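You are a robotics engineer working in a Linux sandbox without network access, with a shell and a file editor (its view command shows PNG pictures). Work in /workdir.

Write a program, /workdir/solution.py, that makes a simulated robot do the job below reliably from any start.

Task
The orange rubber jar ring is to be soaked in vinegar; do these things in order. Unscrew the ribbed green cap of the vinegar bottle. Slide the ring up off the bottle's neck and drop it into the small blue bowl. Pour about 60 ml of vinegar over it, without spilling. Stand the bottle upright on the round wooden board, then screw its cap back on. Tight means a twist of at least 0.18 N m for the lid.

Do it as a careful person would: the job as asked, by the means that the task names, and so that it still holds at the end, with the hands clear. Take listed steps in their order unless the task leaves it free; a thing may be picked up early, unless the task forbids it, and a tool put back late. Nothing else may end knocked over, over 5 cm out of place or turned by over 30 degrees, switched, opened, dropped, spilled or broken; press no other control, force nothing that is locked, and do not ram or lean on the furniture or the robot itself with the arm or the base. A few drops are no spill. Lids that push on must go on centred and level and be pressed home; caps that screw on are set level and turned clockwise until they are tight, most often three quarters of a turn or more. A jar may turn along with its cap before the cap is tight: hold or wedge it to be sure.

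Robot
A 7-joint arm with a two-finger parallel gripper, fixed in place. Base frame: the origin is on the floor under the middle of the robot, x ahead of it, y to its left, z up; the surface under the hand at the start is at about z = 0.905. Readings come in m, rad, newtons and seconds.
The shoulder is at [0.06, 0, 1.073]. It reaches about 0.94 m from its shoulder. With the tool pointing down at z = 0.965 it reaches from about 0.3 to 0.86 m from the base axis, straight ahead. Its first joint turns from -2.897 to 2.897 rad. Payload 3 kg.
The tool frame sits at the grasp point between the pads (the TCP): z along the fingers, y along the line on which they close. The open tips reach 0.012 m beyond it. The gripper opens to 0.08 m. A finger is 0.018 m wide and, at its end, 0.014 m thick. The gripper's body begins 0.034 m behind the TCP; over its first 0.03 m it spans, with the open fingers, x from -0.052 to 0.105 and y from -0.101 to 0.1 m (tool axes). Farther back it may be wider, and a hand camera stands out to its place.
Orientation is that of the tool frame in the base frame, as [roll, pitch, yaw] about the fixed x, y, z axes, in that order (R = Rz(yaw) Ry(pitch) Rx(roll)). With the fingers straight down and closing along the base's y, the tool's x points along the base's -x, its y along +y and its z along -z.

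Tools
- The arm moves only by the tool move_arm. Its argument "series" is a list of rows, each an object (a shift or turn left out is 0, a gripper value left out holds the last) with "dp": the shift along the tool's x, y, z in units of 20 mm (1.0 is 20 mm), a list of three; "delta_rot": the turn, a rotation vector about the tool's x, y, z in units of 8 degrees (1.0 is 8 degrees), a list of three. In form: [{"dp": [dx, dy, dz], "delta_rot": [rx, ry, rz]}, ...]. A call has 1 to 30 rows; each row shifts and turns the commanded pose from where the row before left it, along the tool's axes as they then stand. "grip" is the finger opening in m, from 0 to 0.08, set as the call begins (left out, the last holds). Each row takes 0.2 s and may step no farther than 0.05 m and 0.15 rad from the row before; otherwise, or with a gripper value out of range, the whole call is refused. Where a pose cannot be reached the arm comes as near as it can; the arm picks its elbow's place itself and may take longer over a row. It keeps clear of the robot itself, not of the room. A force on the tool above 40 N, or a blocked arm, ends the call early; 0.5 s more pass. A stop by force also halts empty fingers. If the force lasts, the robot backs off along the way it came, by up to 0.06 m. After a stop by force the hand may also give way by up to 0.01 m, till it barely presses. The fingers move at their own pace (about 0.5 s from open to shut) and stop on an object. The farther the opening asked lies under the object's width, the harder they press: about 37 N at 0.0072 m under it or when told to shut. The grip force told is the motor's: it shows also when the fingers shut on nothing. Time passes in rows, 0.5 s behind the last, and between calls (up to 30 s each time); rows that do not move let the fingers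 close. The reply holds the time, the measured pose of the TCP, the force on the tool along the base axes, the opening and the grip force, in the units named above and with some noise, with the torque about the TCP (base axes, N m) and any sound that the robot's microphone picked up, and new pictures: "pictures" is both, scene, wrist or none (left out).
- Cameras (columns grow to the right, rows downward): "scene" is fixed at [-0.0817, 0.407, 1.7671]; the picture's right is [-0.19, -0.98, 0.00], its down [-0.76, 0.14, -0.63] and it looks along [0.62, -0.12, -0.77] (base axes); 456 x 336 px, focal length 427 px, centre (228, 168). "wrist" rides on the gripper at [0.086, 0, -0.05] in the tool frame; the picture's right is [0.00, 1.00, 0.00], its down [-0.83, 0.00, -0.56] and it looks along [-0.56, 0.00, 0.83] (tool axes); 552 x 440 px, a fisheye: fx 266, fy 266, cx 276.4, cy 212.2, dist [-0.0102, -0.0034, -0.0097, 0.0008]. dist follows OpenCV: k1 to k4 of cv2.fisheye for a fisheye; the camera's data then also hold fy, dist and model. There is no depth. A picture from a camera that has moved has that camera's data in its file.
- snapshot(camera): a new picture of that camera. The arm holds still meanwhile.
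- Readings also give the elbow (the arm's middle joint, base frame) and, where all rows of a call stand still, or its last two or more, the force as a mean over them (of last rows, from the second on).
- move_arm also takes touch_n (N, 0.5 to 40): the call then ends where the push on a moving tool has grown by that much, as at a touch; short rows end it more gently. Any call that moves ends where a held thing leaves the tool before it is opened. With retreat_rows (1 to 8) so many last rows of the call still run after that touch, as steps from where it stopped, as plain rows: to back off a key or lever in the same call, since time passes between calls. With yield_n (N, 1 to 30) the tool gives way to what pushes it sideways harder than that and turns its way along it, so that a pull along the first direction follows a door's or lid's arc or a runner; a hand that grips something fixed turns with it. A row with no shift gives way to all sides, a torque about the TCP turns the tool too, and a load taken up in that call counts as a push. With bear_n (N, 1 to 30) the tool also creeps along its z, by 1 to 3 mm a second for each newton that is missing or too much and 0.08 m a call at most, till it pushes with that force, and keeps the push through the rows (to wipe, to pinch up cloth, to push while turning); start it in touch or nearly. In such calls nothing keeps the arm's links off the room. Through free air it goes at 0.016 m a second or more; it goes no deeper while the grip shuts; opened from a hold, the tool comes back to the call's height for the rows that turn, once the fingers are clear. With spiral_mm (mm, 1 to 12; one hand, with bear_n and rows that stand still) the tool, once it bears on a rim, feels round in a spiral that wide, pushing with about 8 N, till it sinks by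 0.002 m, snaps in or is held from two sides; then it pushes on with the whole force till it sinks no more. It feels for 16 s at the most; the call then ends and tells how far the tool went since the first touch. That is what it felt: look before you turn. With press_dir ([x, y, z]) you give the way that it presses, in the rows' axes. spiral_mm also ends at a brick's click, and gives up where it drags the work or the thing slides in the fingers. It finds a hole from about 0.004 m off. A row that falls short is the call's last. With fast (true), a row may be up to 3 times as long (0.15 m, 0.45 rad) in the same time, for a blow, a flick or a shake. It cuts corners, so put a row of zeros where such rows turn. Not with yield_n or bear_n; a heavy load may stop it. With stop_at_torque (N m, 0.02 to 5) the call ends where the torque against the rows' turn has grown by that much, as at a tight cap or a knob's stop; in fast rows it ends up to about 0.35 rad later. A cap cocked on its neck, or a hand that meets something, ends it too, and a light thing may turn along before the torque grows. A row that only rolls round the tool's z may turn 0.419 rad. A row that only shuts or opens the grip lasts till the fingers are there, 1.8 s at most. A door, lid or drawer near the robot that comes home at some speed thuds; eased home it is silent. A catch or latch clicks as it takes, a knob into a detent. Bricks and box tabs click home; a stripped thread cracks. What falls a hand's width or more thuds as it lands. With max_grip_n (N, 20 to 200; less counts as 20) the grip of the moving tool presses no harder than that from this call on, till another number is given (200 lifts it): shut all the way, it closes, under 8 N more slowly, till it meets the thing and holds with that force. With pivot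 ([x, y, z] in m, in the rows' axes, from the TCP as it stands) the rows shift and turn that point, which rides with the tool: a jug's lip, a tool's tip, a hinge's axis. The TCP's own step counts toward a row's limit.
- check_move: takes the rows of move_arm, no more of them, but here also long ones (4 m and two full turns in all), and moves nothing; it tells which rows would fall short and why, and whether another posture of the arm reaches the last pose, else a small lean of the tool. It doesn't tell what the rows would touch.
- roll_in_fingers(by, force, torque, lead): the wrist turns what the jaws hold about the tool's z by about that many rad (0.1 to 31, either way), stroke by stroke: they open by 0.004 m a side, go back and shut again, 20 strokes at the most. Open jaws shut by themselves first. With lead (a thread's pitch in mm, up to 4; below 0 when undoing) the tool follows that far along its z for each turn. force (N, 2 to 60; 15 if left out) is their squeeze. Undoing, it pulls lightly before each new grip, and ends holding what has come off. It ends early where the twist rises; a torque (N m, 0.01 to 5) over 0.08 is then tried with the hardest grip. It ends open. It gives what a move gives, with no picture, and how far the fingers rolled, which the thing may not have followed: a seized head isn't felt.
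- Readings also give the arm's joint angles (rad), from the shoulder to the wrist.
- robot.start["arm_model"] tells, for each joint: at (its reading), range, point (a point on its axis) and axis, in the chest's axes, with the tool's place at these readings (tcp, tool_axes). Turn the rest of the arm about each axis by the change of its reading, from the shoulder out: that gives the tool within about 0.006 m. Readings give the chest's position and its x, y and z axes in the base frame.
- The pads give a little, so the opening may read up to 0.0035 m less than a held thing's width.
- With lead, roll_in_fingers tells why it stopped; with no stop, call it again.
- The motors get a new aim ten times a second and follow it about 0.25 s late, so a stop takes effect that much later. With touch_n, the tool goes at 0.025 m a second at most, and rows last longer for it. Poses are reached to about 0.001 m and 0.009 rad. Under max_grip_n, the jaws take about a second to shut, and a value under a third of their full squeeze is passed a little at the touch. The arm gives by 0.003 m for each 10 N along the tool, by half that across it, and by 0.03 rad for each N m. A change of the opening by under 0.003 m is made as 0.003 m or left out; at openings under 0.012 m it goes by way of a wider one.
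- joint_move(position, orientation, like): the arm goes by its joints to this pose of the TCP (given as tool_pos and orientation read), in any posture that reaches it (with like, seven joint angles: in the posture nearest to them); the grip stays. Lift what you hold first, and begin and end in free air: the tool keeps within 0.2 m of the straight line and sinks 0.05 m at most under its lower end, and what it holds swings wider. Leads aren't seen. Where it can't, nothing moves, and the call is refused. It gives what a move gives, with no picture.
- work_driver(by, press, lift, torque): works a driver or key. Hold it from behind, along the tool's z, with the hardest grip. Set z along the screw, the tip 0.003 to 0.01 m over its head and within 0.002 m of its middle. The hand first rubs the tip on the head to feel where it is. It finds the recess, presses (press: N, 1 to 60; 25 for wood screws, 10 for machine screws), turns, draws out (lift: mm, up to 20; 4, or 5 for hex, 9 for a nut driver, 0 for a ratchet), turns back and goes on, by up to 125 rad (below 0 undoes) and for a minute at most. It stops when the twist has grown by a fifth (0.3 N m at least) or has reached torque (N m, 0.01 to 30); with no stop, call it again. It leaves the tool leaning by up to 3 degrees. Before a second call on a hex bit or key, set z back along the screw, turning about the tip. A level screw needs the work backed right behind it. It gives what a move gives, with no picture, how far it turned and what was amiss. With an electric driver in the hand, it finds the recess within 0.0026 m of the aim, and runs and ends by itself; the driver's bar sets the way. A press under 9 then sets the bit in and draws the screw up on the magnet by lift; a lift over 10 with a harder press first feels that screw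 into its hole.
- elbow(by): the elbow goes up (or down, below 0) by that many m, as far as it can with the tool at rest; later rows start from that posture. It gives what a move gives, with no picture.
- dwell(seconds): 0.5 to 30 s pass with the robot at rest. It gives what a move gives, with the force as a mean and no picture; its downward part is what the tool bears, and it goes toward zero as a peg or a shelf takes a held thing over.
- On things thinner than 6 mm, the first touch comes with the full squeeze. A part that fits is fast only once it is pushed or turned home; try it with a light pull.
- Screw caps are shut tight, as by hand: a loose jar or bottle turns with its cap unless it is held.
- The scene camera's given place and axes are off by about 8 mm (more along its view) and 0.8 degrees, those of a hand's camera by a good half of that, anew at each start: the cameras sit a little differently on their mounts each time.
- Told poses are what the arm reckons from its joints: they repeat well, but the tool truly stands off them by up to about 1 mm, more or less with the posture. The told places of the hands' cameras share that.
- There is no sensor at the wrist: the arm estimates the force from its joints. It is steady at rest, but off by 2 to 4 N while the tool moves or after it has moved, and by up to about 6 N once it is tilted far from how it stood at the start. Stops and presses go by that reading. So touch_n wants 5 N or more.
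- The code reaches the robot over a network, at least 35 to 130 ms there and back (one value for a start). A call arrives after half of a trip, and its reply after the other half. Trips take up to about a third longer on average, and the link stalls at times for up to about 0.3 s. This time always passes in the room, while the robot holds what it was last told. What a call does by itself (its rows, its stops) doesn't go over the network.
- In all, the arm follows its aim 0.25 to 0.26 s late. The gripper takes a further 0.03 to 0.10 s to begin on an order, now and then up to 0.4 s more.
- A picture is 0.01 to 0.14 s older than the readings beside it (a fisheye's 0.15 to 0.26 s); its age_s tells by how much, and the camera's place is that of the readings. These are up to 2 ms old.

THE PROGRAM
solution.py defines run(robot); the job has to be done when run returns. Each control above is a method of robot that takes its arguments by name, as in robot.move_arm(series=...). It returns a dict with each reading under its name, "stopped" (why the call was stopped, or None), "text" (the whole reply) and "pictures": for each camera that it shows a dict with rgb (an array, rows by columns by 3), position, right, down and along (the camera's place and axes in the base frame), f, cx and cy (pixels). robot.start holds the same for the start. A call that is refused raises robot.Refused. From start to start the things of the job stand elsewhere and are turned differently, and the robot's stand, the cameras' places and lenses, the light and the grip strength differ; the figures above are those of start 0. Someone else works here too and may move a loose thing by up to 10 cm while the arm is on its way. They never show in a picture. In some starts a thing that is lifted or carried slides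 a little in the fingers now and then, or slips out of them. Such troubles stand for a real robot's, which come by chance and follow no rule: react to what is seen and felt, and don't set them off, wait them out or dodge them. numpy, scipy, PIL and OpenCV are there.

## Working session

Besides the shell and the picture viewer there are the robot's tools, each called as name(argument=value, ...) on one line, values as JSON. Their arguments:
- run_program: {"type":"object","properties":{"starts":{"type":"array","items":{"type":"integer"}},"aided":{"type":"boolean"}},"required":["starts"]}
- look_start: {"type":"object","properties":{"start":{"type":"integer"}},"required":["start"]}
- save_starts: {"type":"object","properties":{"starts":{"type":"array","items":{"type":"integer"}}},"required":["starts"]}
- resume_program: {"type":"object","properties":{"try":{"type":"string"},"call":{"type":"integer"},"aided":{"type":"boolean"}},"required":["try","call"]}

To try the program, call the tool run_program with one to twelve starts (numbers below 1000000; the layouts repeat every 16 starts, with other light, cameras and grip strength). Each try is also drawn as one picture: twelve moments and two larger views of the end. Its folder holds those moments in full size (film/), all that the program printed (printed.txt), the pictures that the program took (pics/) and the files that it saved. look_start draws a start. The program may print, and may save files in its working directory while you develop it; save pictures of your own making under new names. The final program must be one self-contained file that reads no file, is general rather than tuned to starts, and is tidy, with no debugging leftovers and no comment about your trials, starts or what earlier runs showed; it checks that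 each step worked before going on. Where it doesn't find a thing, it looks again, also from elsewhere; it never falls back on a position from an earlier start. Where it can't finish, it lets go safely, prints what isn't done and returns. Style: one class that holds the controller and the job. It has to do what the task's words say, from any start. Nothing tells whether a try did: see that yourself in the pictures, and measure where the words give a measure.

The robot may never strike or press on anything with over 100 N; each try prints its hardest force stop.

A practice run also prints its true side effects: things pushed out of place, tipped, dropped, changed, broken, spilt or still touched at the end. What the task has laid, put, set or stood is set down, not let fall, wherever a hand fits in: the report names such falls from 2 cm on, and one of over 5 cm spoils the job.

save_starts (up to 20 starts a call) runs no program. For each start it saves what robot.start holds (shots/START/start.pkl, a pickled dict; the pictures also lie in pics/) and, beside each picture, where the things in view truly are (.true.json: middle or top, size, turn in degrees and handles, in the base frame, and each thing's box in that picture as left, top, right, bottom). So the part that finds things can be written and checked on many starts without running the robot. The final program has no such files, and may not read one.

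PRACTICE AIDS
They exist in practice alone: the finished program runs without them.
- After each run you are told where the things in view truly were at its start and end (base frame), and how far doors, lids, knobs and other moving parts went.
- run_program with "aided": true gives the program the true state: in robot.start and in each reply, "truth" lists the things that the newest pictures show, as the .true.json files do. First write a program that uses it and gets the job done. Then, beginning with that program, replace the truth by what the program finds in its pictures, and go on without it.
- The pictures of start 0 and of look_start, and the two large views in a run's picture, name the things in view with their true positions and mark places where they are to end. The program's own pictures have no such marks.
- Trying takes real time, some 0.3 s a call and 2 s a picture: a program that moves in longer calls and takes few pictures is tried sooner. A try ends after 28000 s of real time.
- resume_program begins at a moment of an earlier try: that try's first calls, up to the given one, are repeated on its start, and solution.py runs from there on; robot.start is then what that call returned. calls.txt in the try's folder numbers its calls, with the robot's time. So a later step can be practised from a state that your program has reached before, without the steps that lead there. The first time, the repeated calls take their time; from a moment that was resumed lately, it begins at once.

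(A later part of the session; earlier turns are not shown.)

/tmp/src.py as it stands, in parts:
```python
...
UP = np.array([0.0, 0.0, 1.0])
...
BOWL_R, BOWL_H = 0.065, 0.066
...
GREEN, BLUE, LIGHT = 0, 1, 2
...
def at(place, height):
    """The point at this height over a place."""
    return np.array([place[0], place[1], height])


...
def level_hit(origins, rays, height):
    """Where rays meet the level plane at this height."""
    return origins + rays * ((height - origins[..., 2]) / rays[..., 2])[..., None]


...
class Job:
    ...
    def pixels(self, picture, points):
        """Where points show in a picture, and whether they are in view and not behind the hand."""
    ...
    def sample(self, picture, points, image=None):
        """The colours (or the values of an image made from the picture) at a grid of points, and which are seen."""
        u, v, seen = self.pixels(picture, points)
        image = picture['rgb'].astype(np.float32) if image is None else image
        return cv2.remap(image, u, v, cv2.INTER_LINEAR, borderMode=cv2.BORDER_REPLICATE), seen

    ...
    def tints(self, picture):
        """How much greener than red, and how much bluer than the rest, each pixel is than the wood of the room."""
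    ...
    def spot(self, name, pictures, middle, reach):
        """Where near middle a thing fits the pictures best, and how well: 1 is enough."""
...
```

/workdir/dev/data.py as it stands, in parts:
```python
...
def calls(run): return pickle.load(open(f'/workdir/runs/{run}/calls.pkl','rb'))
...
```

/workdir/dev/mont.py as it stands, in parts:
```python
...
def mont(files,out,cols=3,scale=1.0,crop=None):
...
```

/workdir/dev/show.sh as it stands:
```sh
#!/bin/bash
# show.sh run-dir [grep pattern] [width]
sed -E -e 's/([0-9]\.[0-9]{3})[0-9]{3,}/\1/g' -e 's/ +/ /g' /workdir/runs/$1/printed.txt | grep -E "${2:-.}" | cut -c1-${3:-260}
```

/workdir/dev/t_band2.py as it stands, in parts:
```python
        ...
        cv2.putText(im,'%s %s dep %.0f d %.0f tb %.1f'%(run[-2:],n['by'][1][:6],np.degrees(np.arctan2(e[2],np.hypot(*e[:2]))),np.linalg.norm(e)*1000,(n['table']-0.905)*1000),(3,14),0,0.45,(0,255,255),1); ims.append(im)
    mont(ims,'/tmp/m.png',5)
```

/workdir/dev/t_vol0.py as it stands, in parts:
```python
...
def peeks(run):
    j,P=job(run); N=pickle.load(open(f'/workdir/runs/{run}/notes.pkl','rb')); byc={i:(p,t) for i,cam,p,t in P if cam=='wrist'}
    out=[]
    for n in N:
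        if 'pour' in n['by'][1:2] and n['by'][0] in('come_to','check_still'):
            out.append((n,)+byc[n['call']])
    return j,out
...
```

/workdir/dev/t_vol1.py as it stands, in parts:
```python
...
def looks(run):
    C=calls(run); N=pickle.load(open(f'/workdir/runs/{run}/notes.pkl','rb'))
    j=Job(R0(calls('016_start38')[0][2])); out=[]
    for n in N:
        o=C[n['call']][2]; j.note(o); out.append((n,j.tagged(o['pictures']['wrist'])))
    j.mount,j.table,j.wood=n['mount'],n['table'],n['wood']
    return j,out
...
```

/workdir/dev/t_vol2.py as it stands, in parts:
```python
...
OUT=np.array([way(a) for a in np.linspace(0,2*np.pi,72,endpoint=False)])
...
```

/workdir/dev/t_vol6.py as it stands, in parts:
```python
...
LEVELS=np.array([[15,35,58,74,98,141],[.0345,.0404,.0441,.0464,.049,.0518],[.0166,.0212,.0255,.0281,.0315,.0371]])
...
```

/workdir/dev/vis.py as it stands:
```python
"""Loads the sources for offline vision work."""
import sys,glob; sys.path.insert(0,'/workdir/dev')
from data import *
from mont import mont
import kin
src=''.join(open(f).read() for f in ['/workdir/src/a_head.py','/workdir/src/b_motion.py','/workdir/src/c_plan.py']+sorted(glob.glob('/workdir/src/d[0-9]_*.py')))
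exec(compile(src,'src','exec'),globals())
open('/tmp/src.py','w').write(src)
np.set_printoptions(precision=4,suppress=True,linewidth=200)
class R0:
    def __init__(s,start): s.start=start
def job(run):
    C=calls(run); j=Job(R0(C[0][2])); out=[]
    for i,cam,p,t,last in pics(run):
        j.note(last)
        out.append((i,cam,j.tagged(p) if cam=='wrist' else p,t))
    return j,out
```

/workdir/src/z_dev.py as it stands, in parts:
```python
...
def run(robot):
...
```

```bash
cd /workdir; dev/show.sh 024_start38 '^tip' 200; dev/show.sh 025_start38 '^tip' 200; cat > dev/t_ang.py <<'E'
from vis import *
for run in('016_start34','016_start46','016_start38','016_start39'):
    C=calls(run); out=[]; cmd=None
    for i,(n,kw,o) in enumerate(C[:-1]):
        if n=='move_arm' and C[i+1][0]=='dwell':
            a=[np.degrees(np.arccos(Rotation.from_euler('xyz',x['orientation']).as_matrix()[2,0])) for x in(o,C[i+1][2],C[i+2][2])]
            out.append('%.2f/%.2f'%(a[0],a[2]))
    print(run,*out)
E
cd dev; python3 t_ang.py
cat > t_vol7.py <<'E'
from t_vol6 import *
def curve(j,p,c):
    eye=j.eye(p)[0]; amounts=np.arange(15,101,3)
    radii,heights=(np.interp(amounts,LEVELS[0],col)[:,None,None] for col in LEVELS[1:])
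    (a,seen),(b,_)=(j.sample(p,c+UP*heights+OUT*(radii+d),j.tints(p)) for d in(-0.0012,0.0012))
    pts=c+UP*heights+OUT*radii
    seen&=np.linalg.norm(level_hit(np.broadcast_to(eye,pts.shape),pts-eye,c[2]+BOWL_H)-c-UP*BOWL_H,axis=2)<0.06
    return [' '.join('%3d'%(100*x) for x in (np.tanh((b-a)[...,ch]/s)*seen).sum(1)/(seen.sum(1)+10)) for ch,s in((LIGHT,0.25),(BLUE,0.15))]
print(' '*12,' '.join('%3d'%x for x in np.arange(15,101,3)))
for run in('024_start38','025_start38'):
    j,out=looks(run)
    for k,(n,p) in enumerate(out):
        if abs(p['hand'][0][2]-1.106)>0.01 or p['hand'][1][2,0]>0.95 or not 78<n['poured']<83: continue
        c=j.spot('bowl',[p],n['place']['bowl'],0.015)[0]
        for l in curve(j,p,c): print('%s %8d'%(run[:3],n['poured']),l)
for run in('016_start34','016_start46'):
    j,out=t_vol0.peeks(run)
    for n,p,t in out[-3:]:
        j.mount,j.table,j.wood=n['mount'],n['table'],n['wood']; c=j.spot('bowl',[p],n['place']['bowl'],0.015)[0]
        for l in curve(j,p,c): print('%s %9d'%(run[-2:],n['poured']),l)
E
python3 t_vol7.py
```

```text
tip 74 measured 73.90 ml [(0, 10), (1.1, -4), (2.1, -7), (3.2, -5), (4.2, -7), (5.3, -6), (6.3, -4), (7.4, -2), (8.4, -1), (9.5, -2), (10.6, -3), (11.6, 0), (12.7, 0)]
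tip 77 measured 76.88 ml [(0, -23), (1.1, -7), (2.1, -4), (3.2, -4), (4.3, -5), (5.3, -4), (6.4, -2), (7.4, -2), (8.5, -2), (9.5, -3), (10.6, -2), (11.7, -2), (12.7, 0)]
tip 79 measured 78.88 ml [(0, -15), (1.0, -14), (2.1, -18), (3.1, -14), (4.2, -14), (5.3, -12), (6.4, -10), (7.4, -11), (8.5, -7), (9.5, -4), (10.6, -2), (11.6, -2), (12.7, 0)]
tip 81 measured 81.00 ml [(0, -8), (1.0, -16), (2.1, -12), (3.2, -9), (4.2, -4), (5.3, -4), (6.3, -5), (7.4, -6), (8.5, -3), (9.5, -1), (10.6, 0), (11.8, 1), (12.8, 0)]
tip 83 measured 83.24 ml [(0, -60), (1.0, -34), (2.1, -27), (3.2, -20), (4.2, -14), (5.3, -11), (6.3, -11), (7.4, -9), (8.5, -10), (9.5, -9), (10.6, -5), (11.6, -4), (12.7, 0)]
tip 85 measured 85.02 ml [(0, -18), (1.1, -21), (2.2, -12), (3.3, -9), (4.3, -4), (5.4, -2), (6.4, -3), (7.5, -2), (8.5, -2), (9.6, -2), (10.7, -4), (11.7, 0), (12.8, 0)]
tip 87 measured 87.08 ml [(0, -63), (1.0, -38), (2.1, -28), (3.1, -19), (4.2, -11), (5.3, -7), (6.3, -1), (7.4, 0), (8.4, 2), (9.5, 3), (10.6, 4), (11.6, 2), (12.7, 0)]
tip 89 measured 89.20 ml [(0, -39), (1.1, -37), (2.1, -24), (3.2, -16), (4.3, -12), (5.3, -8), (6.4, -7), (7.4, -3), (8.5, -1), (9.5, -1), (10.6, 1), (11.7, 1), (12.7, 0)]
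tip 91 measured 91.09 ml [(0, -42), (1.1, -30), (2.1, -22), (3.2, -15), (4.3, -14), (5.3, -8), (6.4, -4), (7.5, -1), (8.6, 0), (9.6, 1), (10.7, -3), (11.7, 1), (12.8, 0)]
tip 79 measured 78.88 ml [(0, -14), (1.1, -9), (2.2, -10), (3.2, -7), (4.4, -3), (5.5, -1), (6.5, -1), (7.6, -3), (8.6, -2), (9.7, 1), (10.8, -2), (11.8, -3), (12.9, 0)]
tip 80 measured 80.09 ml [(0, -96), (1.0, -20), (2.1, -9), (3.2, -4), (4.2, -7), (5.3, -6), (6.3, -6), (7.4, -2), (8.5, -4), (9.5, -1), (10.6, -1), (11.6, 1), (12.7, 0)]
tip 81 measured 81.12 ml [(0, -6), (1.0, 5), (2.1, 6), (3.1, 7), (4.2, 7), (5.3, 8), (6.3, 8), (7.4, 5), (8.4, 7), (9.5, 4), (10.6, 3), (11.7, 1), (12.7, 0)]
tip 82 measured 82.21 ml [(0, -16), (1.0, -8), (2.1, -5), (3.2, -4), (4.2, -2), (5.4, -1), (6.5, -3), (7.6, 0), (8.6, -1), (9.7, 0), (10.7, 1), (11.8, 2), (12.9, 0)]
tip 83 measured 82.90 ml [(0, 3), (1.0, 1), (2.1, 1), (3.2, 0), (4.2, 4), (5.3, 2), (6.4, 4), (7.4, 5), (8.5, 2), (9.5, 2), (10.7, 3), (11.7, 3), (12.8, 0)]
tip 84 measured 84.10 ml [(0, -28), (1.1, -15), (2.1, -9), (3.2, -5), (4.2, -1), (5.3, -1), (6.4, 0), (7.4, 1), (8.5, 2), (9.6, 1), (10.6, -1), (11.7, -2), (12.7, 0)]
tip 86 measured 85.99 ml [(0, 22), (1.1, -25), (2.2, -21), (3.2, -15), (4.3, -13), (5.3, -10), (6.4, -8), (7.5, -7), (8.5, -6), (9.6, -2), (10.6, -2), (11.7, -1), (12.8, 0)]
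tip 88 measured 88.11 ml [(0, -13), (1.0, -43), (2.1, -31), (3.1, -24), (4.2, -17), (5.3, -14), (6.3, -12), (7.4, -11), (8.5, -7), (9.5, -6), (10.6, -2), (11.6, 0), (12.7, 0)]
016_start34 65.99/65.88 67.88/68.00 70.06/70.00 72.01/72.01 74.01/74.01 76.08/76.02 77.11/77.11 77.68/77.68 78.77/78.77 78.48/78.60 79.92/79.92 81.00/81.00 80.78/80.78 81.98/81.98
016_start46 65.71/65.71 66.80/66.91 67.88/67.88 67.88/67.88 69.03/69.03 70.12/70.12 71.15/71.09 71.89/71.89 71.78/71.78 72.87/72.87 74.01/74.01 75.10/75.10 76.19/76.13 76.71/76.71 77.97/77.97 79.11/79.11 80.32/80.20 80.78/80.78 81.98/81.98 83.24/83.24 82.90/82.90 84.21/84.21 84.90/84.90
016_start38 65.82/65.71 67.71/67.71 69.83/69.83 71.89/71.89 73.90/73.90 75.05/75.05 74.59/75.22 74.87/74.87 75.91/75.91 76.99/76.99
016_start39 65.99/65.94 67.02/67.02 66.68/67.02 68.00/68.00 67.88/67.83 69.09/68.97 70.12/70.12 71.04/70.98 71.89/72.01
              15  18  21  24  27  30  33  36  39  42  45  48  51  54  57  60  63  66  69  72  75  78  81  84  87  90  93  96  99
024       79  32  34  31  30  25  21  17  11   9   8   6   5   5   4   3   1   0   0   0   1   1   1   1   2   3   2   3   5   6
024       79  27  24  19  15  11   9   6   3   3   4   4   4   4   5   4   3   3   3   2   2   3   3   4   3   4   3   4   4   4
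024       81  65  54  38  25  15   9   5   5   5   4   2   1   0   0   0  -1   0   0   0   1   2   2   3   3   2   3   4   5   6
024       81  46  37  24  16   7   5   5   3   3   3   2   2   2   3   2   1   2   3   4   6   6   6   6   6   3   3   4   4   4
025       79  28  31  31  30  27  22  19  14  12  10   8   7   6   5   3   1   0   0   0   0   0   1   2   2   3   3   4   6   8
025       79  28  25  20  16  12   9   8   5   4   4   5   4   4   4   4   3   3   4   4   4   4   3   3   2   2   2   3   4   4
025       80  24  20  18  19  26  33  35  33  31  29  26  23  19  16  11   8   7   6   4   3   2   2   2   1   3   4   5   7   8
025       80  29  35  37  36  33  32  28  21  17  14  11   9   7   4   2   2   3   4   4   3   3   3   3   1   2   3   3   4   4
025       81  31  20   1 -13  -9  37  73  74  67  52  33  18   9   3   1   0   0   0   0   0   0   0   1   2   3   3   4   6   7
025       81  39  40  35  29  20  20  26  19  11   3   0  -2  -1   0   0   0   0   1   2   4   4   4   4   4   3   3   4   5   5
025       82  49  43  31  19   5  -5 -11 -18 -21 -23 -19  -5  24  57  71  73  68  57  40  24  14   9   6   4   2   3   5   6   8
025       82  41  42  39  39  35  32  33  31  30  27  22  19  20  25  25  20  13   6   2   0  -1   0   0   0   0   1   2   3   4
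34        24  64  60  49  31  17   9   9  10   8   6   4   2   1   1   1   1   0   0   0   0   1   1   1   2   3   3   5   7  10
34        24  53  48  36  22  13   6   6   7   6   4   4   4   4   4   5   5   2   2   3   3   4   5   5   6   7   6   5   5   6
34        51  43  39  32  23  15   5   0  -6 -11 -15 -17 -19 -15  -4  22  53  71  75  72  60  40  22  11   5   3   2   5   7   9
34        51  40  41  40  38  37  37  38  37  34  33  30  26  20  17  19  24  28  26  19   9   1  -2  -2   0   1   1   2   4   5
34        66  50  45  39  30  22  13   9   8   6   2   0  -3  -7 -11 -14 -18 -21 -20 -15  -3  15  40  61  72  74  72  64  52  37
34        66  41  40  40  36  35  34  35  37  39  39  39  38  37  36  34  33  29  24  20  17  18  23  28  31  29  23  14   6   2
46        35  42  43  42  37  32  28  22  18  15  12   9   7   5   5   5   3   3   2   1   1   2   3   3   5   5   6   6   7   8
46        35  27  24  20  15  12  11   7   5   5   5   5   4   4   3   3   2   3   3   3   3   4   4   4   3   4   4   3   4   4
46        49  53  44  43  38  32  27  21  16  13  11   8   7   8   7   6   4   3   1   0   1   1   3   4   6   7   9   8   9   9
46        49  20  15  15  12   9   9   6   4   5   5   5   5   4   4   4   3   3   2   2   3   3   4   4   4   4   5   4   4   4
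46        75  42  40  34  21   5  -6   6  56  77  79  75  58  30  12   6   4   1   1   1   0   0   1   2   3   5   7   7   8   8
46        75  50  47  44  40  34  24  12  21  33  33  23   8  -2  -4  -2   0   0   0   2   3   3   4   4   4   3   4   4   4   3
```

```bash
cd /workdir/dev; cat > t_vol8.py <<'E'
from t_vol6 import *
ims=[]
def crop(j,p,c,txt):
    u,v,_=j.pixels(p,at(c,j.table+0.03)[None]); u,v=int(u[0]),int(v[0])
    im=cv2.copyMakeBorder(p['rgb'][...,::-1].copy(),100,100,100,100,0)[v+100-70:v+100+70,u+100-75:u+100+75]
    im=cv2.resize(im,None,fx=2.5,fy=2.5,interpolation=cv2.INTER_CUBIC); cv2.putText(im,txt,(3,14),0,0.5,(0,255,255),1); ims.append(im)
for run in('024_start38','025_start38'):
    j,out=looks(run)
    for k,(n,p) in enumerate(out):
        if abs(p['hand'][0][2]-1.106)>0.01 or p['hand'][1][2,0]>0.95 or not 78<n['poured']<82: continue
        crop(j,p,n['place']['bowl'],'%s %d'%(run[:3],n['poured']))
for run,k in(('016_start34',-3),('016_start46',-2),('016_start46',-1)):
    j,out=t_vol0.peeks(run); n,p,t=out[k]; j.mount,j.table,j.wood=n['mount'],n['table'],n['wood']; crop(j,p,n['place']['bowl'],run[-2:]+' %d'%k)
mont(ims,'/tmp/m.png',4)
E
python3 t_vol8.py
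```

```text
(no output)
```

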